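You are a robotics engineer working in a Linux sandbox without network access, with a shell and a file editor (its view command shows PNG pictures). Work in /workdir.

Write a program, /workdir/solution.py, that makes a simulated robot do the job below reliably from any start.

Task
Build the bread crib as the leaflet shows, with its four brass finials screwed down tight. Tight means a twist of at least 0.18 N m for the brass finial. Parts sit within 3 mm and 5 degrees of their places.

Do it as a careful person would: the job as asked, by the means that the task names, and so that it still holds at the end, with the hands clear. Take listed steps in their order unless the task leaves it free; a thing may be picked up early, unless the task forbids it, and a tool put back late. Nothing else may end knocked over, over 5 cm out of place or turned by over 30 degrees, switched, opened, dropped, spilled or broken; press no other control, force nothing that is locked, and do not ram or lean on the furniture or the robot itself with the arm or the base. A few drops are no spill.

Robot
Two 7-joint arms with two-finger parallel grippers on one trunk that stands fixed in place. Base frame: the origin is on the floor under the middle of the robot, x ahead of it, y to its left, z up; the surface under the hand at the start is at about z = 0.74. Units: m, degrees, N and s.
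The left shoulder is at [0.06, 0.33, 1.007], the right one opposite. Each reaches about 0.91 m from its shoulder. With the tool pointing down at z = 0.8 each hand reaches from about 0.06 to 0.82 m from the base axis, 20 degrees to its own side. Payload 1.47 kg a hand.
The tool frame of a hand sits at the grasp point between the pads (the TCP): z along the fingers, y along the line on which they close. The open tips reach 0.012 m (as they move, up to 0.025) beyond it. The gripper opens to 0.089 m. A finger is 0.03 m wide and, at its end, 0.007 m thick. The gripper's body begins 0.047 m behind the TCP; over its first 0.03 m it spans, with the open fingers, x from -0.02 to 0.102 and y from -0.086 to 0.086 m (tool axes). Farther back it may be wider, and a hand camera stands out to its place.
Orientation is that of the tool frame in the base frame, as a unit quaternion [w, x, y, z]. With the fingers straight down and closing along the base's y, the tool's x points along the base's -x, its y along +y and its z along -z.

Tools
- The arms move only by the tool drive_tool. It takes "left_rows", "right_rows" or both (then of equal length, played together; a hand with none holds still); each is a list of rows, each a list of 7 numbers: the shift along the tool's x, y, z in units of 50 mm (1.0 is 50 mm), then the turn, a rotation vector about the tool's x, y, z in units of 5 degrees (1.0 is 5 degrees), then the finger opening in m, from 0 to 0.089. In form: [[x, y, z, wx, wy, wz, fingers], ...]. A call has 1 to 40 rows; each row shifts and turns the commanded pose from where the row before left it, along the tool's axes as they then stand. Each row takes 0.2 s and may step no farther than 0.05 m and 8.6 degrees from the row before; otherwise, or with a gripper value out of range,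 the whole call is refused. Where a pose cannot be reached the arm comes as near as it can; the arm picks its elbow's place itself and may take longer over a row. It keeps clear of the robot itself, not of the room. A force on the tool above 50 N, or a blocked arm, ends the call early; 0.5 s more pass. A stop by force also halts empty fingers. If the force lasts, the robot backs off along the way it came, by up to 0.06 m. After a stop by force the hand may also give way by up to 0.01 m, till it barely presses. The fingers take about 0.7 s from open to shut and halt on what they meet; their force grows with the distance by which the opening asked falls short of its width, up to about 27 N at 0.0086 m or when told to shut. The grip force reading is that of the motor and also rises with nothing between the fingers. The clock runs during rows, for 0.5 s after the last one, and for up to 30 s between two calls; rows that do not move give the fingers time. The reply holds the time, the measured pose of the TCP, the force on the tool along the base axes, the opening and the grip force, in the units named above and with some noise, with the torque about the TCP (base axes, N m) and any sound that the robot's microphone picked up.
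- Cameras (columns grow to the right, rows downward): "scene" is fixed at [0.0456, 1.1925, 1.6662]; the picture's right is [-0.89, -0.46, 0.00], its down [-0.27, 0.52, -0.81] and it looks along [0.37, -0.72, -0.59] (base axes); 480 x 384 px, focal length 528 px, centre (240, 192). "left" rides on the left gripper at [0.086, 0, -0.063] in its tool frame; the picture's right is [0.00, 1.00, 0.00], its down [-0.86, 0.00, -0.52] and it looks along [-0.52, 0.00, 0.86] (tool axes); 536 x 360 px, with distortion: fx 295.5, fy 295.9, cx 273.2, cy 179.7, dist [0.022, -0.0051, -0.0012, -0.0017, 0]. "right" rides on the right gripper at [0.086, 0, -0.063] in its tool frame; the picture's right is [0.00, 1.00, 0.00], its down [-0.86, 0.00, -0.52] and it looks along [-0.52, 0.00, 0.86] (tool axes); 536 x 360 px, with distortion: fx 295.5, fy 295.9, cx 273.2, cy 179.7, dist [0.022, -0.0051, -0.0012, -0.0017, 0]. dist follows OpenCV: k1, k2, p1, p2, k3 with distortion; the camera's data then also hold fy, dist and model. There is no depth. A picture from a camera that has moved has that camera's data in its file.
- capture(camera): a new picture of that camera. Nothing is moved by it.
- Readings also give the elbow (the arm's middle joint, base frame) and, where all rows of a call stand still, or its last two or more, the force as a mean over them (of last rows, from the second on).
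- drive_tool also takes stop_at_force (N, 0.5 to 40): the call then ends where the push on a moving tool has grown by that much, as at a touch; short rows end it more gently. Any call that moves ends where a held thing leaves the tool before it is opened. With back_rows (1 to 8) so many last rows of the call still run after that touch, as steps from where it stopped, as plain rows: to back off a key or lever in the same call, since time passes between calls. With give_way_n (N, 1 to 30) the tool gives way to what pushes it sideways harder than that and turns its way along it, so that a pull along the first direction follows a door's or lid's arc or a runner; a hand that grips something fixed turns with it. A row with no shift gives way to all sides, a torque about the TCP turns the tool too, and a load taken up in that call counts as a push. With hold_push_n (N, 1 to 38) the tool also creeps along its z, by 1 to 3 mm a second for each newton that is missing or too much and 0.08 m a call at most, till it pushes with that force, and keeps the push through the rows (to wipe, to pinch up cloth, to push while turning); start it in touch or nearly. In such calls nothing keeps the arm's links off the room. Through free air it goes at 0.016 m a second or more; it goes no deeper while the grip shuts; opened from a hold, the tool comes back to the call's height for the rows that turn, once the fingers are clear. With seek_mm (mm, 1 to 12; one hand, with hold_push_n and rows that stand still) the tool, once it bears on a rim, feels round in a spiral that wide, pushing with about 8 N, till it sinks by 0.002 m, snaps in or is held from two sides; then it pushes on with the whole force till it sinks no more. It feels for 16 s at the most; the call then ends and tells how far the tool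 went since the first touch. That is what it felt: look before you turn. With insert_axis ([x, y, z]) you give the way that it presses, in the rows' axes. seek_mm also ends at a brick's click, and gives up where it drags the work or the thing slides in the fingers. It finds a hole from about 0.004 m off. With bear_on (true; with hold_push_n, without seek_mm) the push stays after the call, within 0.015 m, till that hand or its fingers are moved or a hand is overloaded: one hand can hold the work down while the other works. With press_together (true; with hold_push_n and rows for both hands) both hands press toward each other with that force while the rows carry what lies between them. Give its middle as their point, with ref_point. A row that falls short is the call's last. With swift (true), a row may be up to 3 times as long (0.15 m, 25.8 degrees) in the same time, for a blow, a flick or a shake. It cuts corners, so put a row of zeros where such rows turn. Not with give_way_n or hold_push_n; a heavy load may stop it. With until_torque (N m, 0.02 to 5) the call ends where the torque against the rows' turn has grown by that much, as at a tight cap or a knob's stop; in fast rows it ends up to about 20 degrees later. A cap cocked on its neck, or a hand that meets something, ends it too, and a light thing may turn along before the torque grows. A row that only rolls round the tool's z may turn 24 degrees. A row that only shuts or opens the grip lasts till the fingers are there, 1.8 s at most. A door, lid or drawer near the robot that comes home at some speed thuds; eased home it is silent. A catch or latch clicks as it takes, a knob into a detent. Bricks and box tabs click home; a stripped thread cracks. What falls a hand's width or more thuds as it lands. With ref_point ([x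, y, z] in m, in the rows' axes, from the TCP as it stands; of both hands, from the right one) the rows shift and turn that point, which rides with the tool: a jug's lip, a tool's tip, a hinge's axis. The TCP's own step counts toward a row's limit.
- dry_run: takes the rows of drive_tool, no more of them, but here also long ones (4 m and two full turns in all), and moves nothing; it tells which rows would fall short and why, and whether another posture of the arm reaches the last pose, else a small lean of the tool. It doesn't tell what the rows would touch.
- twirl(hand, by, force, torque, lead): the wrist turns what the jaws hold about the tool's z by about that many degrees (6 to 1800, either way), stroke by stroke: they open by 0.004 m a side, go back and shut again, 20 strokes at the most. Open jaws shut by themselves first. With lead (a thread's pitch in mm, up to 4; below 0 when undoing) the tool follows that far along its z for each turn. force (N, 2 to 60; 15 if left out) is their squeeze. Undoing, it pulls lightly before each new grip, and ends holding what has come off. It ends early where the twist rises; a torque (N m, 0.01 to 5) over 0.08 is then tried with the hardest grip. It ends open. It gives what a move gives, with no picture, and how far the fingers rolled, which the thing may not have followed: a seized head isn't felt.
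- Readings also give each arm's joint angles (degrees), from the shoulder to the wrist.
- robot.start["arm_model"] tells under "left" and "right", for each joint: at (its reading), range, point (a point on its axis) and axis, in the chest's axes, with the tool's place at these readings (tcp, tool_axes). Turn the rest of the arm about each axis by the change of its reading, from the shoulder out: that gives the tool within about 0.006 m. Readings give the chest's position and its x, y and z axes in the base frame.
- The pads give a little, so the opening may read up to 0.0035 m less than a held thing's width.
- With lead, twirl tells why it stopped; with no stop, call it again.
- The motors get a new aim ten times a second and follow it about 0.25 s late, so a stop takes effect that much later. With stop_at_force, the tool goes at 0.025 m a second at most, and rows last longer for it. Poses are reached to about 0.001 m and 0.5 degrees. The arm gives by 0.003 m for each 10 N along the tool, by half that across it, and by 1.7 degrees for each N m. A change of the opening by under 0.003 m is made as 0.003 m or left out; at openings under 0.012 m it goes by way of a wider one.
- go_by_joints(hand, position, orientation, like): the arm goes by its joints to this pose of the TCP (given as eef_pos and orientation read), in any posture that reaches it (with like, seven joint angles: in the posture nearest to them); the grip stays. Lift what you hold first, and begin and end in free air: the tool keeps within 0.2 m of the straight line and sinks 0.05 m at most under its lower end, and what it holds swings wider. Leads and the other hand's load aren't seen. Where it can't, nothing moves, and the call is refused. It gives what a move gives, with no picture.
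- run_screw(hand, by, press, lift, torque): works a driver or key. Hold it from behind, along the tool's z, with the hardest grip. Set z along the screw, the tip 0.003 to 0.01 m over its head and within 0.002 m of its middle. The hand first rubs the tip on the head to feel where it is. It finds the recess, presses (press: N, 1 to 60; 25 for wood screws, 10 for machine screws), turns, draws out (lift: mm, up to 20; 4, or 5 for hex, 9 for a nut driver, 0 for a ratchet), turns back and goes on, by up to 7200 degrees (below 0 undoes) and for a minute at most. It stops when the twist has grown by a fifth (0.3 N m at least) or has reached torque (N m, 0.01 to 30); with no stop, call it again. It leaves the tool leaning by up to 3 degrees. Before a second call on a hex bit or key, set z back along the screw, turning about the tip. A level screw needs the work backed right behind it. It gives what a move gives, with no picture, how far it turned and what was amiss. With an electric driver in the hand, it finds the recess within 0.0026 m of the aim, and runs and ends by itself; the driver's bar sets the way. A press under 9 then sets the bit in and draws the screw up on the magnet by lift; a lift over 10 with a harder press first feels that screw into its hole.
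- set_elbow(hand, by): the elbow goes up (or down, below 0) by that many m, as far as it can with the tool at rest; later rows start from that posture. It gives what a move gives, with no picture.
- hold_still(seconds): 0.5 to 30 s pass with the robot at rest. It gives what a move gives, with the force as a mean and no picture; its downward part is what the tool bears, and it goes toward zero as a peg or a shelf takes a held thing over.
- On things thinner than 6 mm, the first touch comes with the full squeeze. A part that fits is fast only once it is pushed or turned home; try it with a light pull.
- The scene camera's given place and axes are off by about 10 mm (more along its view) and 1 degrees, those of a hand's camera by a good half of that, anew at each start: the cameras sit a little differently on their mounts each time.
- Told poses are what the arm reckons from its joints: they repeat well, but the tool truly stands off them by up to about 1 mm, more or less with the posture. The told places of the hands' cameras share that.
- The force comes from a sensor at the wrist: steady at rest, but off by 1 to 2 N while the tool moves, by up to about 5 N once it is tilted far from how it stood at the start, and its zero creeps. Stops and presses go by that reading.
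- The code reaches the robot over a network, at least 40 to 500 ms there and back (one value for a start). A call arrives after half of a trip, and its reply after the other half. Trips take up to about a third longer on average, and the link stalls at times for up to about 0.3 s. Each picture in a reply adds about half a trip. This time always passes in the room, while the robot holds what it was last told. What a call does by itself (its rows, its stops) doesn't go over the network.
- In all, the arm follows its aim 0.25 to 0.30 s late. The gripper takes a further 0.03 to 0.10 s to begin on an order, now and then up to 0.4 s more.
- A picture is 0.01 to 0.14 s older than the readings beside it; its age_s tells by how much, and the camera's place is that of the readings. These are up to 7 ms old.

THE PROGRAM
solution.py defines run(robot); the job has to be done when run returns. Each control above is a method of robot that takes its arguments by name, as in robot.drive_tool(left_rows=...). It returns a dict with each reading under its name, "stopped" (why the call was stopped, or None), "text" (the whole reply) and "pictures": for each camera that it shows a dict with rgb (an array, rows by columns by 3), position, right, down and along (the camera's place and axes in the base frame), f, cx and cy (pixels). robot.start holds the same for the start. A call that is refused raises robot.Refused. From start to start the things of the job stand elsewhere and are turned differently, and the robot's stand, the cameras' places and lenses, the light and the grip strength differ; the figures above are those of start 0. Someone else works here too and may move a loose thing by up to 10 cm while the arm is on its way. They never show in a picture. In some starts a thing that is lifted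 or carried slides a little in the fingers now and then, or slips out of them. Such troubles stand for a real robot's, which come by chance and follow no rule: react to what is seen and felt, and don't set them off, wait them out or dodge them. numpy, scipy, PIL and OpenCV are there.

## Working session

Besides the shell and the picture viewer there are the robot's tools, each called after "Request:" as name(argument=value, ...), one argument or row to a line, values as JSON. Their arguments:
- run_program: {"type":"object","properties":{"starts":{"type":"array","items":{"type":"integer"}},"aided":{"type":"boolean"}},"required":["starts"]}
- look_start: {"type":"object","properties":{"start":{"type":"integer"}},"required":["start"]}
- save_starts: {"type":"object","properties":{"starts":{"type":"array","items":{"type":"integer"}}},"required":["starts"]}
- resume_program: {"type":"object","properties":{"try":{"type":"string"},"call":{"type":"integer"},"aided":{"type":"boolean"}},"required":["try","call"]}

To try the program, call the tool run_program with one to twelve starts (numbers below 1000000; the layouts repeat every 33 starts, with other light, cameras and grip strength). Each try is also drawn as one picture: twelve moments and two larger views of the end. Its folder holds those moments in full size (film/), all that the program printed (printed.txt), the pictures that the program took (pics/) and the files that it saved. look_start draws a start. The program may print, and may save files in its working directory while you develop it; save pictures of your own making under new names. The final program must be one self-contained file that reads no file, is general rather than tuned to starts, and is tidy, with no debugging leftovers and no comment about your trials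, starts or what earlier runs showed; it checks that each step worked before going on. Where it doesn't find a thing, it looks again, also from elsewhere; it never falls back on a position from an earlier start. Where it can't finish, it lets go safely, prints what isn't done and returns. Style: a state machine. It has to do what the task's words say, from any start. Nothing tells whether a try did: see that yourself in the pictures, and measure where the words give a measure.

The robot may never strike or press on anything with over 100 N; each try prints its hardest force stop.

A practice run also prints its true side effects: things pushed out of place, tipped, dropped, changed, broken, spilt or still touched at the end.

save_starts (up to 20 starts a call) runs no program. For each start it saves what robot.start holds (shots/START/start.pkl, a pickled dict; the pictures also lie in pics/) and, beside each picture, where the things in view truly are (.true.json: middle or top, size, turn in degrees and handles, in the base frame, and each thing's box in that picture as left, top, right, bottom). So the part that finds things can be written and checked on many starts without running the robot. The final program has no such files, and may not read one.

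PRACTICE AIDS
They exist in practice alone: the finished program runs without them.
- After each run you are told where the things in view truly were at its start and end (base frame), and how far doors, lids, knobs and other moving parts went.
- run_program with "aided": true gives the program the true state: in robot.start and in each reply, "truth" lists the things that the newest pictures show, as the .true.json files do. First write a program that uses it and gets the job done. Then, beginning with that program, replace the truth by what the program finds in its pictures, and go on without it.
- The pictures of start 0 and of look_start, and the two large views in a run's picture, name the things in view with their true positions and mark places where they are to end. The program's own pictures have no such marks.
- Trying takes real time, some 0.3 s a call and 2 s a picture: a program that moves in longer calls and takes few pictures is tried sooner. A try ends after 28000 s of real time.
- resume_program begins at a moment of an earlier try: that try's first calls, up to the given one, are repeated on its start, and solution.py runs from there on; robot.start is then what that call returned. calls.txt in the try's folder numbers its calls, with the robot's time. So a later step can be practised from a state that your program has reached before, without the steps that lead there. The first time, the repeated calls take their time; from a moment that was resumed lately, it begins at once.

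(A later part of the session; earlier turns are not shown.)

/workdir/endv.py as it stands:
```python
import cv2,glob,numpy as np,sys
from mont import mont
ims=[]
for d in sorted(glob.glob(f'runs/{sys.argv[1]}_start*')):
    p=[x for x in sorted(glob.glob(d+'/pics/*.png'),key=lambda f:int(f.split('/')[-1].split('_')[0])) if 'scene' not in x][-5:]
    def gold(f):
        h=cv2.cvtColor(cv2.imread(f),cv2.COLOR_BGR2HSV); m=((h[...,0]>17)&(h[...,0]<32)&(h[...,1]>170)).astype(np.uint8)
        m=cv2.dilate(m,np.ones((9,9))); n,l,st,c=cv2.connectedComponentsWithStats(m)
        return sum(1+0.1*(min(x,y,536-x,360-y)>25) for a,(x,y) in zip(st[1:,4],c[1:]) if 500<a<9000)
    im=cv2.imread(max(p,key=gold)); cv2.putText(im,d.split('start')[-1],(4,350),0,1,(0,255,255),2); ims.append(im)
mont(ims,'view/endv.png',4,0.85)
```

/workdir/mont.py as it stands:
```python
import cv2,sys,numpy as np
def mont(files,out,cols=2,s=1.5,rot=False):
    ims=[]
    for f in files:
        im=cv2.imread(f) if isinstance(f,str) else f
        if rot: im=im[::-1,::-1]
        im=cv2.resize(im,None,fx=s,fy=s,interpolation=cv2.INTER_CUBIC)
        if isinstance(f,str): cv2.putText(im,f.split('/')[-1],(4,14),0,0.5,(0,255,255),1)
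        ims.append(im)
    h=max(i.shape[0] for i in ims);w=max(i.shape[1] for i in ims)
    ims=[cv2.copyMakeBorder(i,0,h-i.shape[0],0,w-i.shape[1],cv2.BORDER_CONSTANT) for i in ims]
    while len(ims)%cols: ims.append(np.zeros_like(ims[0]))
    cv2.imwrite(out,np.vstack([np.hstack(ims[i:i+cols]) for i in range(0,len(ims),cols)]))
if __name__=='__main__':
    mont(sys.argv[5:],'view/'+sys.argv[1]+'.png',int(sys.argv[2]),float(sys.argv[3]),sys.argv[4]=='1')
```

Request:
run_program(
  starts=[298,301,303,306,308,311,315,317,326,327,328,1000],
)

```text
start 298: the program ran to its end; ended at 1724 s after 585 calls; force stops 0; side effects: none; picture: runs/041_start298/film.png
truly, at the start (base frame, m): crib base middle [0.487, 0.008, 0.807], turned 100.0 degrees; ash spindle middle [0.614, 0.349, 0.804], turned -90.0 degrees; ash spindle middle [0.614, 0.303, 0.804], turned -90.0 degrees; ash spindle middle [0.614, 0.257, 0.804], turned -90.0 degrees; ash spindle middle [0.614, 0.211, 0.804], turned -90.0 degrees; ash spindle middle [0.666, 0.349, 0.804], turned -90.0 degrees; ash spindle middle [0.666, 0.303, 0.804], turned -90.0 degrees; ash spindle middle [0.666, 0.257, 0.804], turned -90.0 degrees; ash spindle middle [0.666, 0.211, 0.804], turned -90.0 degrees; turned post middle [0.752, -0.165, 0.782], turned 79.0 degrees; turned post middle [0.643, -0.264, 0.782], turned -82.0 degrees; turned post middle [0.443, -0.205, 0.782], turned 33.0 degrees; turned post middle [0.699, -0.349, 0.782], turned -131.0 degrees; long rail middle [0.724, 0.163, 0.748], turned 90.0 degrees; short rail middle [0.633, -0.476, 0.748], turned 129.0 degrees; long rail middle [0.848, 0.307, 0.748], turned 89.0 degrees
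truly, at the end (base frame, m): crib base middle [0.485, 0.008, 0.807], turned 97.0 degrees; ash spindle middle [0.543, -0.037, 0.804], turned 155.0 degrees; ash spindle middle [0.44, -0.05, 0.804], turned 166.0 degrees; ash spindle middle [0.473, 0.112, 0.804], turned -53.0 degrees; ash spindle middle [0.428, 0.054, 0.804], turned 6.0 degrees; ash spindle middle [0.537, 0.014, 0.804], turned 153.0 degrees; ash spindle middle [0.497, -0.095, 0.804], turned -123.0 degrees; ash spindle middle [0.531, 0.066, 0.804], turned -22.0 degrees; ash spindle middle [0.434, 0.002, 0.804], turned 166.0 degrees; turned post middle [0.446, -0.101, 0.806], turned 7.0 degrees; turned post middle [0.525, 0.118, 0.806], turned -24.0 degrees; turned post middle [0.55, -0.089, 0.806], turned 51.0 degrees; long rail middle [0.538, 0.014, 0.856], turned 97.0 degrees; short rail middle [0.498, -0.095, 0.856], turned -173.0 degrees; long rail middle [0.434, 0.002, 0.856], turned 97.0 degrees; short rail middle [0.474, 0.111, 0.856], turned 7.0 degrees
The crib is built and its finials are tight.

start 301: the program ran to its end; ended at 1469 s after 577 calls; force stops 0; side effects: none; picture: runs/041_start301/film.png
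truly, at the start (base frame, m): crib base middle [0.488, 0.045, 0.807], turned 13.0 degrees; ash spindle middle [0.564, 0.349, 0.804], turned -90.0 degrees; ash spindle middle [0.564, 0.303, 0.804], turned -90.0 degrees; ash spindle middle [0.564, 0.257, 0.804], turned -90.0 degrees; ash spindle middle [0.564, 0.211, 0.804], turned -90.0 degrees; ash spindle middle [0.616, 0.349, 0.804], turned -90.0 degrees; ash spindle middle [0.616, 0.303, 0.804], turned -90.0 degrees; ash spindle middle [0.616, 0.257, 0.804], turned -90.0 degrees; ash spindle middle [0.616, 0.211, 0.804], turned -90.0 degrees; turned post middle [0.542, -0.322, 0.782], turned 155.0 degrees; turned post middle [0.642, -0.395, 0.782], turned -40.0 degrees; turned post middle [0.583, -0.146, 0.782], turned -126.0 degrees; turned post middle [0.548, -0.096, 0.782], turned 86.0 degrees; long rail middle [0.447, 0.297, 0.748], turned 61.0 degrees; short rail middle [0.689, -0.066, 0.748], turned -83.0 degrees; long rail middle [0.691, 0.293, 0.748], turned 90.0 degrees
truly, at the end (base frame, m): crib base middle [0.486, 0.043, 0.807], turned 11.0 degrees; ash spindle middle [0.547, 0.003, 0.804], turned -170.0 degrees; ash spindle middle [0.497, -0.008, 0.804], turned -108.0 degrees; ash spindle middle [0.384, 0.023, 0.804], turned 169.0 degrees; ash spindle middle [0.425, 0.084, 0.804], turned 119.0 degrees; ash spindle middle [0.527, 0.105, 0.804], turned -122.0 degrees; ash spindle middle [0.446, -0.018, 0.804], turned 131.0 degrees; ash spindle middle [0.588, 0.064, 0.804], turned -126.0 degrees; ash spindle middle [0.476, 0.094, 0.804], turned -38.0 degrees; turned post middle [0.394, -0.029, 0.806], turned -52.0 degrees; turned post middle [0.373, 0.074, 0.806], turned 100.0 degrees; turned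 post middle [0.578, 0.115, 0.806], turned -43.0 degrees; turned post middle [0.599, 0.013, 0.806], turned 90.0 degrees; long rail middle [0.476, 0.095, 0.856], turned 11.0 degrees; short rail middle [0.588, 0.064, 0.856], turned -79.0 degrees; long rail middle [0.497, -0.008, 0.856], turned -169.0 degrees
The crib is built and its finials are tight.

start 303: the program ran to its end; ended at 2172 s after 755 calls; force stops 0; side effects: none; picture: runs/041_start303/film.png
truly, at the start (base frame, m): crib base middle [0.595, 0.0, 0.807], turned -90.0 degrees; ash spindle middle [0.564, 0.349, 0.804], turned -90.0 degrees; ash spindle middle [0.564, 0.303, 0.804], turned -90.0 degrees; ash spindle middle [0.564, 0.257, 0.804], turned -90.0 degrees; ash spindle middle [0.564, 0.211, 0.804], turned -90.0 degrees; ash spindle middle [0.616, 0.349, 0.804], turned -90.0 degrees; ash spindle middle [0.616, 0.303, 0.804], turned -90.0 degrees; ash spindle middle [0.616, 0.257, 0.804], turned -90.0 degrees; ash spindle middle [0.616, 0.211, 0.804], turned -90.0 degrees; turned post middle [0.69, -0.332, 0.782], turned -25.0 degrees; turned post middle [0.774, -0.343, 0.782], turned 100.0 degrees; turned post middle [0.409, -0.238, 0.782], turned -146.0 degrees; turned post middle [0.509, -0.475, 0.782], turned -122.0 degrees; long rail middle [0.6, 0.157, 0.748], turned 1.0 degrees; short rail middle [0.708, -0.092, 0.748], turned -91.0 degrees; long rail middle [0.797, 0.296, 0.748], turned 161.0 degrees
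truly, at the end (base frame, m): crib base middle [0.599, -0.001, 0.807], turned -94.0 degrees; ash spindle middle [0.651, -0.004, 0.804], turned -164.0 degrees; ash spindle middle [0.605, 0.103, 0.804], turned -65.0 degrees; ash spindle middle [0.544, -0.049, 0.804], turned 165.0 degrees; ash spindle middle [0.547, 0.003, 0.804], turned 155.0 degrees; ash spindle middle [0.654, 0.048, 0.804], turned -33.0 degrees; ash spindle middle [0.592, -0.105, 0.804], turned -115.0 degrees; turned post middle [0.644, -0.108, 0.806], turned -68.0 degrees; turned post middle [0.54, -0.101, 0.806], turned 46.0 degrees; turned post middle [0.657, 0.099, 0.806], turned -46.0 degrees; turned post middle [0.554, 0.106, 0.806], turned 36.0 degrees; long rail middle [0.547, 0.003, 0.856], turned 86.0 degrees; short rail middle [0.606, 0.103, 0.856], turned 176.0 degrees; long rail middle [0.651, -0.005, 0.856], turned 86.0 degrees; short rail middle [0.592, -0.104, 0.856], turned 176.0 degrees; brass finial middle [0.657, 0.1, 0.878], turned -126.0 degrees
grasp: the fingers did not close on the finial
grasp: the fingers did not close on the finial
The crib is built and its finials are tight.

start 306: the program ran to its end; ended at 1634 s after 570 calls; force stops 0; side effects: none; picture: runs/041_start306/film.png
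truly, at the start (base frame, m): crib base middle [0.546, 0.068, 0.807], turned -18.0 degrees; ash spindle middle [0.614, 0.349, 0.804], turned -90.0 degrees; ash spindle middle [0.614, 0.303, 0.804], turned -90.0 degrees; ash spindle middle [0.614, 0.257, 0.804], turned -90.0 degrees; ash spindle middle [0.614, 0.211, 0.804], turned -90.0 degrees; ash spindle middle [0.666, 0.349, 0.804], turned -90.0 degrees; ash spindle middle [0.666, 0.303, 0.804], turned -90.0 degrees; ash spindle middle [0.666, 0.257, 0.804], turned -90.0 degrees; ash spindle middle [0.666, 0.211, 0.804], turned -90.0 degrees; turned post middle [0.603, -0.372, 0.782], turned -54.0 degrees; turned post middle [0.565, -0.274, 0.782], turned 111.0 degrees; turned post middle [0.621, -0.264, 0.782], turned 20.0 degrees; turned post middle [0.896, -0.321, 0.782], turned -159.0 degrees; long rail middle [0.749, 0.133, 0.748], turned -91.0 degrees; short rail middle [0.774, -0.205, 0.748], turned 90.0 degrees; long rail middle [0.827, 0.11, 0.748], turned -100.0 degrees
truly, at the end (base frame, m): crib base middle [0.532, 0.063, 0.807], turned -23.0 degrees; ash spindle middle [0.6, 0.091, 0.804], turned -145.0 degrees; ash spindle middle [0.552, 0.111, 0.804], turned -82.0 degrees; ash spindle middle [0.464, 0.035, 0.804], turned 97.0 degrees; ash spindle middle [0.504, 0.131, 0.804], turned -76.0 degrees; ash spindle middle [0.56, -0.005, 0.804], turned 157.0 degrees; ash spindle middle [0.628, 0.023, 0.804], turned -163.0 degrees; ash spindle middle [0.512, 0.015, 0.804], turned -142.0 degrees; ash spindle middle [0.436, 0.103, 0.804], turned 138.0 degrees; turned post middle [0.608, -0.024, 0.806], turned -115.0 degrees; turned post middle [0.417, 0.055, 0.806], turned -129.0 degrees; turned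 post middle [0.457, 0.151, 0.806], turned 125.0 degrees; turned post middle [0.649, 0.071, 0.806], turned 167.0 degrees; long rail middle [0.553, 0.111, 0.856], turned -23.0 degrees; short rail middle [0.628, 0.023, 0.856], turned 67.0 degrees; long rail middle [0.512, 0.015, 0.856], turned -23.0 degrees
The crib is built and its finials are tight.

start 308: the program ran to its end; ended at 1725 s after 627 calls; force stops 0; side effects: none; picture: runs/041_start308/film.png
truly, at the start (base frame, m): crib base middle [0.691, 0.011, 0.807], turned -90.0 degrees; ash spindle middle [0.664, 0.349, 0.804], turned -90.0 degrees; ash spindle middle [0.664, 0.303, 0.804], turned -90.0 degrees; ash spindle middle [0.664, 0.257, 0.804], turned -90.0 degrees; ash spindle middle [0.664, 0.211, 0.804], turned -90.0 degrees; ash spindle middle [0.716, 0.349, 0.804], turned -90.0 degrees; ash spindle middle [0.716, 0.303, 0.804], turned -90.0 degrees; ash spindle middle [0.716, 0.257, 0.804], turned -90.0 degrees; ash spindle middle [0.716, 0.211, 0.804], turned -90.0 degrees; turned post middle [0.842, -0.414, 0.782], turned -61.0 degrees; turned post middle [0.807, -0.073, 0.782], turned 14.0 degrees; turned post middle [0.716, -0.436, 0.782], turned -170.0 degrees; turned post middle [0.567, -0.09, 0.782], turned 113.0 degrees; long rail middle [0.808, 0.099, 0.748], turned -90.0 degrees; short rail middle [0.823, -0.211, 0.748], turned -55.0 degrees; long rail middle [0.65, 0.429, 0.748], turned 164.0 degrees
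truly, at the end (base frame, m): crib base middle [0.661, 0.012, 0.807], turned -92.0 degrees; ash spindle middle [0.608, -0.038, 0.804], turned 95.0 degrees; ash spindle middle [0.715, 0.062, 0.804], turned -2.0 degrees; ash spindle middle [0.658, -0.092, 0.804], turned -112.0 degrees; ash spindle middle [0.712, -0.041, 0.804], turned -161.0 degrees; ash spindle middle [0.609, 0.014, 0.804], turned 85.0 degrees; ash spindle middle [0.611, 0.066, 0.804], turned -1.0 degrees; ash spindle middle [0.665, 0.116, 0.804], turned -61.0 degrees; ash spindle middle [0.713, 0.011, 0.804], turned -102.0 degrees; turned post middle [0.71, -0.094, 0.806], turned -54.0 degrees; turned post middle [0.716, 0.114, 0.806], turned -49.0 degrees; turned post middle [0.606, -0.09, 0.806], turned 170.0 degrees; turned post middle [0.612, 0.118, 0.806], turned -169.0 degrees; long rail middle [0.713, 0.01, 0.856], turned -92.0 degrees; short rail middle [0.664, 0.116, 0.856], turned -2.0 degrees; long rail middle [0.609, 0.014, 0.856], turned 88.0 degrees
The crib is built and its finials are tight.

start 311: the program ran to its end; ended at 1730 s after 644 calls; force stops 0; side effects: none; picture: runs/041_start311/film.png
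truly, at the start (base frame, m): crib base middle [0.554, 0.205, 0.807], turned 161.0 degrees; ash spindle middle [0.614, 0.499, 0.804], turned -90.0 degrees; ash spindle middle [0.614, 0.453, 0.804], turned -90.0 degrees; ash spindle middle [0.614, 0.407, 0.804], turned -90.0 degrees; ash spindle middle [0.614, 0.361, 0.804], turned -90.0 degrees; ash spindle middle [0.666, 0.499, 0.804], turned -90.0 degrees; ash spindle middle [0.666, 0.453, 0.804], turned -90.0 degrees; ash spindle middle [0.666, 0.407, 0.804], turned -90.0 degrees; ash spindle middle [0.666, 0.361, 0.804], turned -90.0 degrees; turned post middle [0.454, -0.128, 0.782], turned -128.0 degrees; turned post middle [0.517, -0.122, 0.782], turned 121.0 degrees; turned post middle [0.657, -0.026, 0.782], turned -13.0 degrees; turned post middle [0.586, -0.16, 0.782], turned -87.0 degrees; long rail middle [0.757, 0.309, 0.748], turned -88.0 degrees; short rail middle [0.753, 0.085, 0.748], turned -91.0 degrees; long rail middle [0.815, 0.292, 0.748], turned -89.0 degrees
truly, at the end (base frame, m): crib base middle [0.548, 0.207, 0.807], turned 160.0 degrees; ash spindle middle [0.615, 0.237, 0.804], turned -146.0 degrees; ash spindle middle [0.566, 0.256, 0.804], turned -152.0 degrees; ash spindle middle [0.645, 0.171, 0.804], turned -111.0 degrees; ash spindle middle [0.481, 0.176, 0.804], turned 39.0 degrees; ash spindle middle [0.578, 0.14, 0.804], turned 159.0 degrees; ash spindle middle [0.53, 0.158, 0.804], turned 159.0 degrees; ash spindle middle [0.517, 0.274, 0.804], turned -29.0 degrees; ash spindle middle [0.45, 0.243, 0.804], turned -52.0 degrees; turned post middle [0.468, 0.292, 0.806], turned 40.0 degrees; turned post middle [0.627, 0.122, 0.806], turned 90.0 degrees; turned post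 middle [0.663, 0.219, 0.806], turned 36.0 degrees; turned post middle [0.432, 0.195, 0.806], turned -9.0 degrees; long rail middle [0.566, 0.256, 0.856], turned -21.0 degrees; short rail middle [0.645, 0.17, 0.856], turned 70.0 degrees; long rail middle [0.53, 0.158, 0.856], turned -21.0 degrees
carry: stopped in row 5 (right hand): the held thing left the tool; the commanded pose is now the measured one
The crib is built and its finials are tight.

start 315: the program ran to its end; ended at 2130 s after 730 calls; force stops 0; side effects: none; picture: runs/041_start315/film.png
truly, at the start (base frame, m): crib base middle [0.64, 0.014, 0.807], turned -90.0 degrees; ash spindle middle [0.614, 0.349, 0.804], turned -90.0 degrees; ash spindle middle [0.614, 0.303, 0.804], turned -90.0 degrees; ash spindle middle [0.614, 0.257, 0.804], turned -90.0 degrees; ash spindle middle [0.614, 0.211, 0.804], turned -90.0 degrees; ash spindle middle [0.666, 0.349, 0.804], turned -90.0 degrees; ash spindle middle [0.666, 0.303, 0.804], turned -90.0 degrees; ash spindle middle [0.666, 0.257, 0.804], turned -90.0 degrees; ash spindle middle [0.666, 0.211, 0.804], turned -90.0 degrees; turned post middle [0.69, -0.428, 0.782], turned 180.0 degrees; turned post middle [0.896, -0.311, 0.782], turned 94.0 degrees; turned post middle [0.679, -0.314, 0.782], turned -157.0 degrees; turned post middle [0.512, -0.458, 0.782], turned -76.0 degrees; long rail middle [0.76, 0.094, 0.748], turned 91.0 degrees; short rail middle [0.756, -0.206, 0.748], turned -120.0 degrees; long rail middle [0.815, 0.155, 0.748], turned -88.0 degrees
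truly, at the end (base frame, m): crib base middle [0.642, 0.016, 0.807], turned -92.0 degrees; ash spindle middle [0.696, 0.066, 0.804], turned -93.0 degrees; ash spindle middle [0.646, 0.12, 0.804], turned -63.0 degrees; ash spindle middle [0.638, -0.087, 0.804], turned -112.0 degrees; ash spindle middle [0.692, -0.037, 0.804], turned -144.0 degrees; ash spindle middle [0.588, -0.034, 0.804], turned 95.0 degrees; ash spindle middle [0.592, 0.07, 0.804], turned -3.0 degrees; ash spindle middle [0.59, 0.018, 0.804], turned 147.0 degrees; ash spindle middle [0.694, 0.015, 0.804], turned -83.0 degrees; turned post middle [0.594, 0.122, 0.806], turned -102.0 degrees; turned post middle [0.698, 0.118, 0.806], turned 81.0 degrees; turned post middle [0.69, -0.09, 0.806], turned 161.0 degrees; turned post middle [0.586, -0.086, 0.806], turned -89.0 degrees; long rail middle [0.694, 0.014, 0.856], turned 88.0 degrees; short rail middle [0.646, 0.12, 0.856], turned -2.0 degrees; long rail middle [0.59, 0.018, 0.856], turned 88.0 degrees
carry: stopped in row 5 (left hand): the held thing left the tool; the commanded pose is now the measured one
carry: stopped in row 6 (left hand): the held thing left the tool; the commanded pose is now the measured one
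approach: something is in the way at the short rail
The crib is built and its finials are tight.

start 317: the program ran to its end; ended at 1526 s after 549 calls; force stops 0; side effects: none; picture: runs/041_start317/film.png
truly, at the start (base frame, m): crib base middle [0.537, 0.011, 0.807], turned 173.0 degrees; ash spindle middle [0.564, 0.349, 0.804], turned -90.0 degrees; ash spindle middle [0.564, 0.303, 0.804], turned -90.0 degrees; ash spindle middle [0.564, 0.257, 0.804], turned -90.0 degrees; ash spindle middle [0.564, 0.211, 0.804], turned -90.0 degrees; ash spindle middle [0.616, 0.349, 0.804], turned -90.0 degrees; ash spindle middle [0.616, 0.303, 0.804], turned -90.0 degrees; ash spindle middle [0.616, 0.257, 0.804], turned -90.0 degrees; ash spindle middle [0.616, 0.211, 0.804], turned -90.0 degrees; turned post middle [0.703, 0.006, 0.782], turned -178.0 degrees; turned post middle [0.525, -0.356, 0.782], turned 120.0 degrees; turned post middle [0.567, -0.253, 0.782], turned 93.0 degrees; turned post middle [0.548, -0.188, 0.782], turned -157.0 degrees; long rail middle [0.701, 0.323, 0.748], turned 90.0 degrees; short rail middle [0.744, -0.377, 0.748], turned 78.0 degrees; long rail middle [0.764, 0.084, 0.748], turned -82.0 degrees
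truly, at the end (base frame, m): crib base middle [0.535, 0.014, 0.807], turned 171.0 degrees; ash spindle middle [0.578, -0.045, 0.804], turned 170.0 degrees; ash spindle middle [0.527, -0.037, 0.804], turned -128.0 degrees; ash spindle middle [0.475, -0.029, 0.804], turned 112.0 degrees; ash spindle middle [0.543, 0.065, 0.804], turned -58.0 degrees; ash spindle middle [0.594, 0.057, 0.804], turned -130.0 degrees; ash spindle middle [0.432, 0.03, 0.804], turned 143.0 degrees; ash spindle middle [0.638, -0.002, 0.804], turned -158.0 degrees; ash spindle middle [0.491, 0.074, 0.804], turned -73.0 degrees; turned post middle [0.646, 0.049, 0.806], turned 154.0 degrees; turned post middle [0.63, -0.053, 0.806], turned 71.0 degrees; turned post middle [0.44, 0.081, 0.806], turned -137.0 degrees; turned post middle [0.425, -0.021, 0.806], turned -56.0 degrees; long rail middle [0.543, 0.065, 0.856], turned 171.0 degrees; short rail middle [0.433, 0.03, 0.856], turned 81.0 degrees; long rail middle [0.527, -0.037, 0.856], turned -9.0 degrees
The crib is built and its finials are tight.

start 326: the program ran to its end; ended at 1678 s after 594 calls; force stops 0; side effects: none; picture: runs/041_start326/film.png
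truly, at the start (base frame, m): crib base middle [0.425, 0.115, 0.807], turned 176.0 degrees; ash spindle middle [0.564, 0.449, 0.804], turned -90.0 degrees; ash spindle middle [0.564, 0.403, 0.804], turned -90.0 degrees; ash spindle middle [0.564, 0.357, 0.804], turned -90.0 degrees; ash spindle middle [0.564, 0.311, 0.804], turned -90.0 degrees; ash spindle middle [0.616, 0.449, 0.804], turned -90.0 degrees; ash spindle middle [0.616, 0.403, 0.804], turned -90.0 degrees; ash spindle middle [0.616, 0.357, 0.804], turned -90.0 degrees; ash spindle middle [0.616, 0.311, 0.804], turned -90.0 degrees; turned post middle [0.64, -0.031, 0.782], turned -114.0 degrees; turned post middle [0.453, -0.207, 0.782], turned 13.0 degrees; turned post middle [0.642, 0.074, 0.782], turned -100.0 degrees; turned post middle [0.613, -0.402, 0.782], turned 120.0 degrees; long rail middle [0.687, 0.288, 0.748], turned -85.0 degrees; short rail middle [0.619, -0.188, 0.748], turned -100.0 degrees; long rail middle [0.749, 0.189, 0.748], turned -87.0 degrees
truly, at the end (base frame, m): crib base middle [0.423, 0.115, 0.807], turned 174.0 degrees; ash spindle middle [0.47, 0.058, 0.804], turned 173.0 degrees; ash spindle middle [0.527, 0.105, 0.804], turned 143.0 degrees; ash spindle middle [0.429, 0.166, 0.804], turned -127.0 degrees; ash spindle middle [0.32, 0.125, 0.804], turned 84.0 degrees; ash spindle middle [0.48, 0.162, 0.804], turned -128.0 degrees; ash spindle middle [0.418, 0.063, 0.804], turned 174.0 degrees; ash spindle middle [0.367, 0.068, 0.804], turned 53.0 degrees; ash spindle middle [0.377, 0.172, 0.804], turned -66.0 degrees; turned post middle [0.522, 0.053, 0.806], turned 171.0 degrees; turned post middle [0.326, 0.177, 0.806], turned 108.0 degrees; turned post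 middle [0.532, 0.156, 0.806], turned -39.0 degrees; turned post middle [0.315, 0.073, 0.806], turned -114.0 degrees; long rail middle [0.429, 0.166, 0.856], turned -6.0 degrees; short rail middle [0.32, 0.125, 0.856], turned -96.0 degrees; long rail middle [0.419, 0.063, 0.856], turned -6.0 degrees
grasp: the fingers did not close on the finial
The crib is built and its finials are tight.

start 327: the program ran to its end; ended at 1684 s after 604 calls; force stops 0; side effects: none; picture: runs/041_start327/film.png
truly, at the start (base frame, m): crib base middle [0.46, 0.166, 0.807], turned 173.0 degrees; ash spindle middle [0.564, 0.449, 0.804], turned -90.0 degrees; ash spindle middle [0.564, 0.403, 0.804], turned -90.0 degrees; ash spindle middle [0.564, 0.357, 0.804], turned -90.0 degrees; ash spindle middle [0.564, 0.311, 0.804], turned -90.0 degrees; ash spindle middle [0.616, 0.449, 0.804], turned -90.0 degrees; ash spindle middle [0.616, 0.403, 0.804], turned -90.0 degrees; ash spindle middle [0.616, 0.357, 0.804], turned -90.0 degrees; ash spindle middle [0.616, 0.311, 0.804], turned -90.0 degrees; turned post middle [0.532, 0.043, 0.782], turned 75.0 degrees; turned post middle [0.626, -0.184, 0.782], turned 179.0 degrees; turned post middle [0.538, -0.126, 0.782], turned -147.0 degrees; turned post middle [0.756, -0.029, 0.782], turned -108.0 degrees; long rail middle [0.704, 0.302, 0.748], turned -85.0 degrees; short rail middle [0.423, -0.078, 0.748], turned 114.0 degrees; long rail middle [0.772, 0.233, 0.748], turned -86.0 degrees
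truly, at the end (base frame, m): crib base middle [0.456, 0.159, 0.807], turned 170.0 degrees; ash spindle middle [0.498, 0.099, 0.804], turned 169.0 degrees; ash spindle middle [0.559, 0.141, 0.804], turned 138.0 degrees; ash spindle middle [0.465, 0.211, 0.804], turned -131.0 degrees; ash spindle middle [0.414, 0.219, 0.804], turned -70.0 degrees; ash spindle middle [0.516, 0.201, 0.804], turned -131.0 degrees; ash spindle middle [0.447, 0.108, 0.804], turned 170.0 degrees; ash spindle middle [0.396, 0.117, 0.804], turned 48.0 degrees; ash spindle middle [0.354, 0.177, 0.804], turned 140.0 degrees; turned post middle [0.568, 0.192, 0.806], turned 176.0 degrees; turned post middle [0.363, 0.229, 0.806], turned -90.0 degrees; turned post middle [0.549, 0.09, 0.806], turned -166.0 degrees; turned post middle [0.345, 0.126, 0.806], turned 12.0 degrees; long rail middle [0.465, 0.21, 0.856], turned -10.0 degrees; short rail middle [0.558, 0.141, 0.856], turned 80.0 degrees; long rail middle [0.447, 0.108, 0.856], turned -10.0 degrees
grasp: the fingers did not close on the short rail
The crib is built and its finials are tight.

start 328: the program ran to its end; ended at 2591 s after 912 calls; force stops 0; side effects: none; picture: runs/041_start328/film.png
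truly, at the start (base frame, m): crib base middle [0.593, 0.069, 0.807], turned -91.0 degrees; ash spindle middle [0.564, 0.399, 0.804], turned -90.0 degrees; ash spindle middle [0.564, 0.353, 0.804], turned -90.0 degrees; ash spindle middle [0.564, 0.307, 0.804], turned -90.0 degrees; ash spindle middle [0.564, 0.261, 0.804], turned -90.0 degrees; ash spindle middle [0.616, 0.399, 0.804], turned -90.0 degrees; ash spindle middle [0.616, 0.353, 0.804], turned -90.0 degrees; ash spindle middle [0.616, 0.307, 0.804], turned -90.0 degrees; ash spindle middle [0.616, 0.261, 0.804], turned -90.0 degrees; turned post middle [0.456, 0.024, 0.782], turned 167.0 degrees; turned post middle [0.605, -0.453, 0.782], turned 142.0 degrees; turned post middle [0.505, -0.131, 0.782], turned -98.0 degrees; turned post middle [0.647, -0.31, 0.782], turned -19.0 degrees; long rail middle [0.726, 0.155, 0.748], turned -91.0 degrees; short rail middle [0.612, -0.108, 0.748], turned 170.0 degrees; long rail middle [0.798, 0.338, 0.748], turned -88.0 degrees
truly, at the end (base frame, m): crib base middle [0.594, 0.071, 0.807], turned -91.0 degrees; ash spindle middle [0.647, 0.071, 0.804], turned -163.0 degrees; ash spindle middle [0.647, 0.123, 0.804], turned -92.0 degrees; ash spindle middle [0.543, 0.072, 0.804], turned 148.0 degrees; ash spindle middle [0.543, 0.124, 0.804], turned 0.0 degrees; ash spindle middle [0.646, 0.019, 0.804], turned 142.0 degrees; ash spindle middle [0.542, 0.02, 0.804], turned 93.0 degrees; ash spindle middle [0.594, -0.033, 0.804], turned -120.0 degrees; ash spindle middle [0.595, 0.175, 0.804], turned -61.0 degrees; turned post middle [0.544, 0.176, 0.806], turned 162.0 degrees; turned post middle [0.646, -0.033, 0.806], turned 103.0 degrees; turned post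 middle [0.647, 0.175, 0.806], turned -45.0 degrees; turned post middle [0.542, -0.032, 0.806], turned -55.0 degrees; long rail middle [0.543, 0.072, 0.856], turned -91.0 degrees; short rail middle [0.596, 0.175, 0.856], turned 179.0 degrees; long rail middle [0.647, 0.071, 0.856], turned -91.0 degrees
carry: stopped in row 5 (left hand): the held thing left the tool; the commanded pose is now the measured one
carry: stopped in row 7 (left hand): the held thing left the tool; the commanded pose is now the measured one
approach: the right arm fell short of a pose
approach: the right arm fell short of a pose
approach: the right arm fell short of a pose
approach: the right arm fell short of a pose
grasp: the fingers did not close on the long rail
The crib is built and its finials are tight.

start 1000: the program ran to its end; ended at 2526 s after 829 calls; force stops 0; side effects: none; picture: runs/041_start1000/film.png
truly, at the start (base frame, m): crib base middle [0.532, 0.13, 0.807], turned -178.0 degrees; ash spindle middle [0.614, 0.499, 0.804], turned -90.0 degrees; ash spindle middle [0.614, 0.453, 0.804], turned -90.0 degrees; ash spindle middle [0.614, 0.407, 0.804], turned -90.0 degrees; ash spindle middle [0.614, 0.361, 0.804], turned -90.0 degrees; ash spindle middle [0.666, 0.499, 0.804], turned -90.0 degrees; ash spindle middle [0.666, 0.453, 0.804], turned -90.0 degrees; ash spindle middle [0.666, 0.407, 0.804], turned -90.0 degrees; ash spindle middle [0.666, 0.361, 0.804], turned -90.0 degrees; turned post middle [0.518, -0.005, 0.782], turned 89.0 degrees; turned post middle [0.54, -0.267, 0.782], turned -58.0 degrees; turned post middle [0.755, 0.068, 0.782], turned -5.0 degrees; turned post middle [0.743, -0.265, 0.782], turned -25.0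 degrees; long rail middle [0.773, 0.435, 0.748], turned -91.0 degrees; short rail middle [0.63, -0.083, 0.748], turned -136.0 degrees; long rail middle [0.62, 0.256, 0.748], turned -172.0 degrees
truly, at the end (base frame, m): crib base middle [0.528, 0.131, 0.807], turned -180.0 degrees; ash spindle middle [0.58, 0.079, 0.804], turned -180.0 degrees; ash spindle middle [0.528, 0.079, 0.804], turned 179.0 degrees; ash spindle middle [0.476, 0.079, 0.804], turned 60.0 degrees; ash spindle middle [0.476, 0.182, 0.804], turned -123.0 degrees; ash spindle middle [0.58, 0.183, 0.804], turned -119.0 degrees; ash spindle middle [0.632, 0.131, 0.804], turned 149.0 degrees; ash spindle middle [0.528, 0.183, 0.804], turned -119.0 degrees; ash spindle middle [0.424, 0.13, 0.804], turned 89.0 degrees; turned post middle [0.632, 0.08, 0.806], turned 180.0 degrees; turned post middle [0.424, 0.182, 0.806], turned 71.0 degrees; turned post middle [0.632, 0.183, 0.806], turned -5.0 degrees; turned post middle [0.424, 0.079, 0.806], turned 116.0 degrees; long rail middle [0.528, 0.182, 0.856], turned -180.0 degrees; short rail middle [0.425, 0.13, 0.856], turned -90.0 degrees; long rail middle [0.529, 0.078, 0.856], turned -180.0 degrees
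carry: stopped in row 5 (left hand): the held thing left the tool; the commanded pose is now the measured one
carry: stopped in row 7 (left hand): the held thing left the tool; the commanded pose is now the measured one
approach: the long rail is not where it was
carry: stopped in row 6 (left hand): the held thing left the tool; the commanded pose is now the measured one
The crib is built and its finials are tight.
```

```bash
cd /workdir; python endv.py 041; cmp solution.py runs/041_start298/solution.py && echo same; cat runs/041_*/printed.txt | sed 's/stopped in row [0-9]* ([a-z]* hand)//' | cut -c1-60 | sort | uniq -c
```

```text
same
     12 The crib is built and its finials are tight.
      1 approach: something is in the way at the short rail
      1 approach: the long rail is not where it was
      4 approach: the right arm fell short of a pose
      8 carry: : the held thing left the tool; the commanded pose is
      3 grasp: the fingers did not close on the finial
      1 grasp: the fingers did not close on the long rail
      1 grasp: the fingers did not close on the short rail
```

View /workdir/view/endv.png

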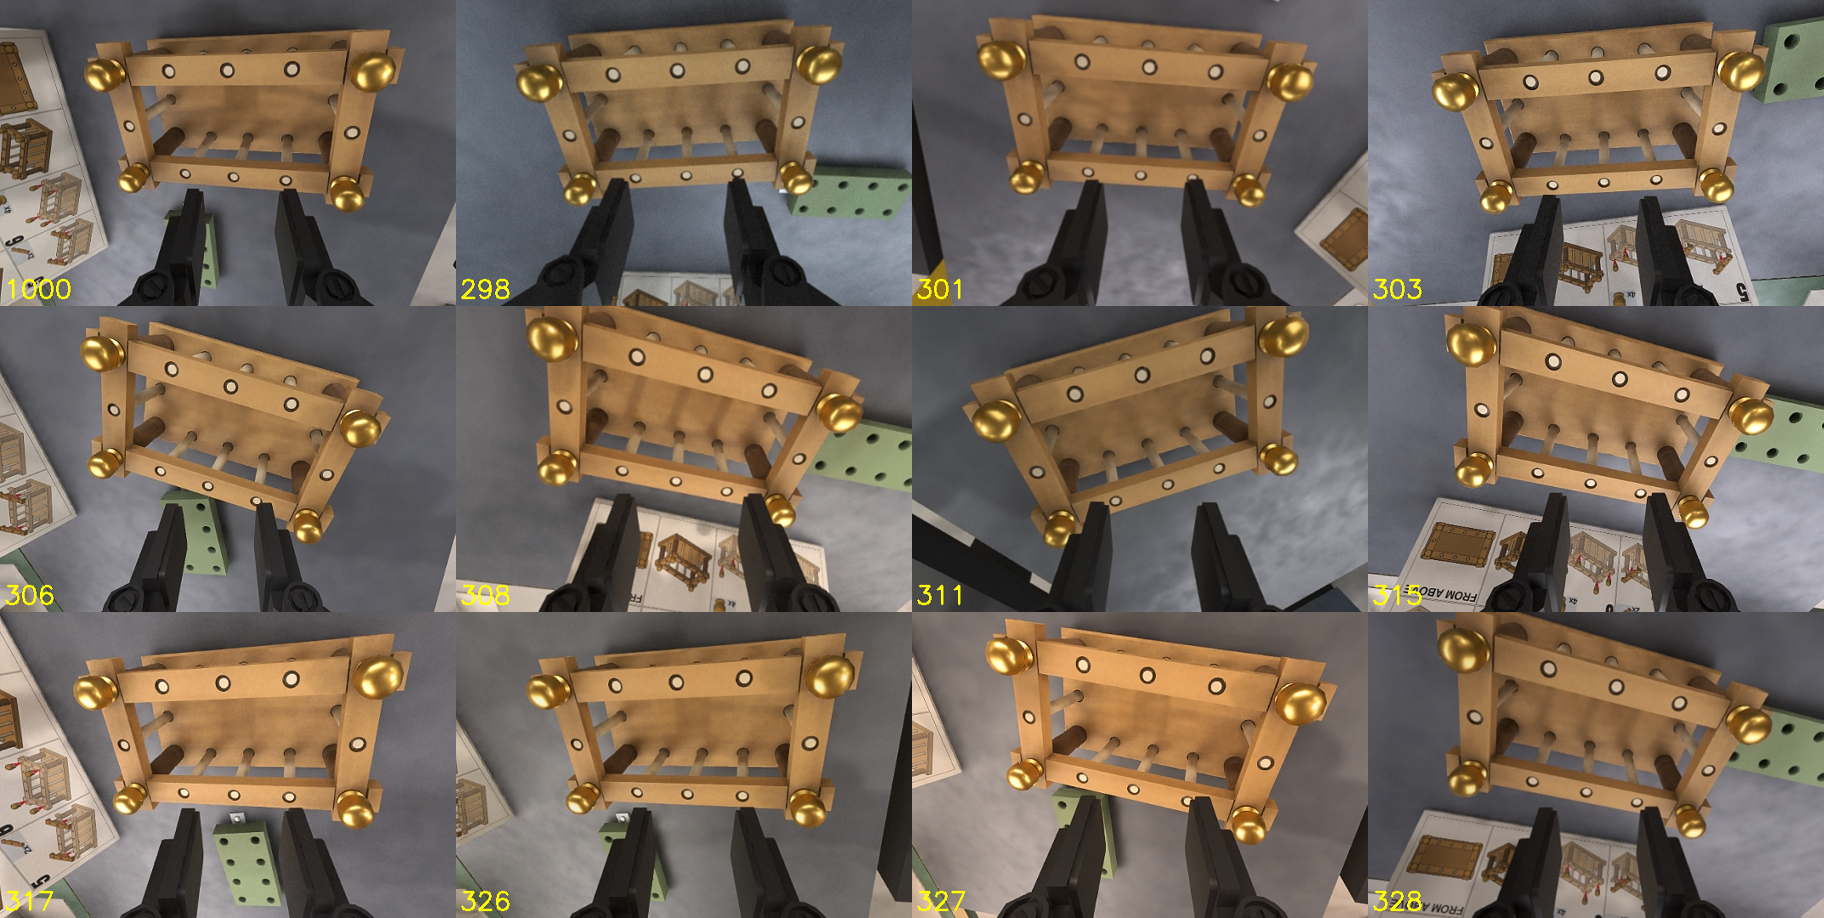

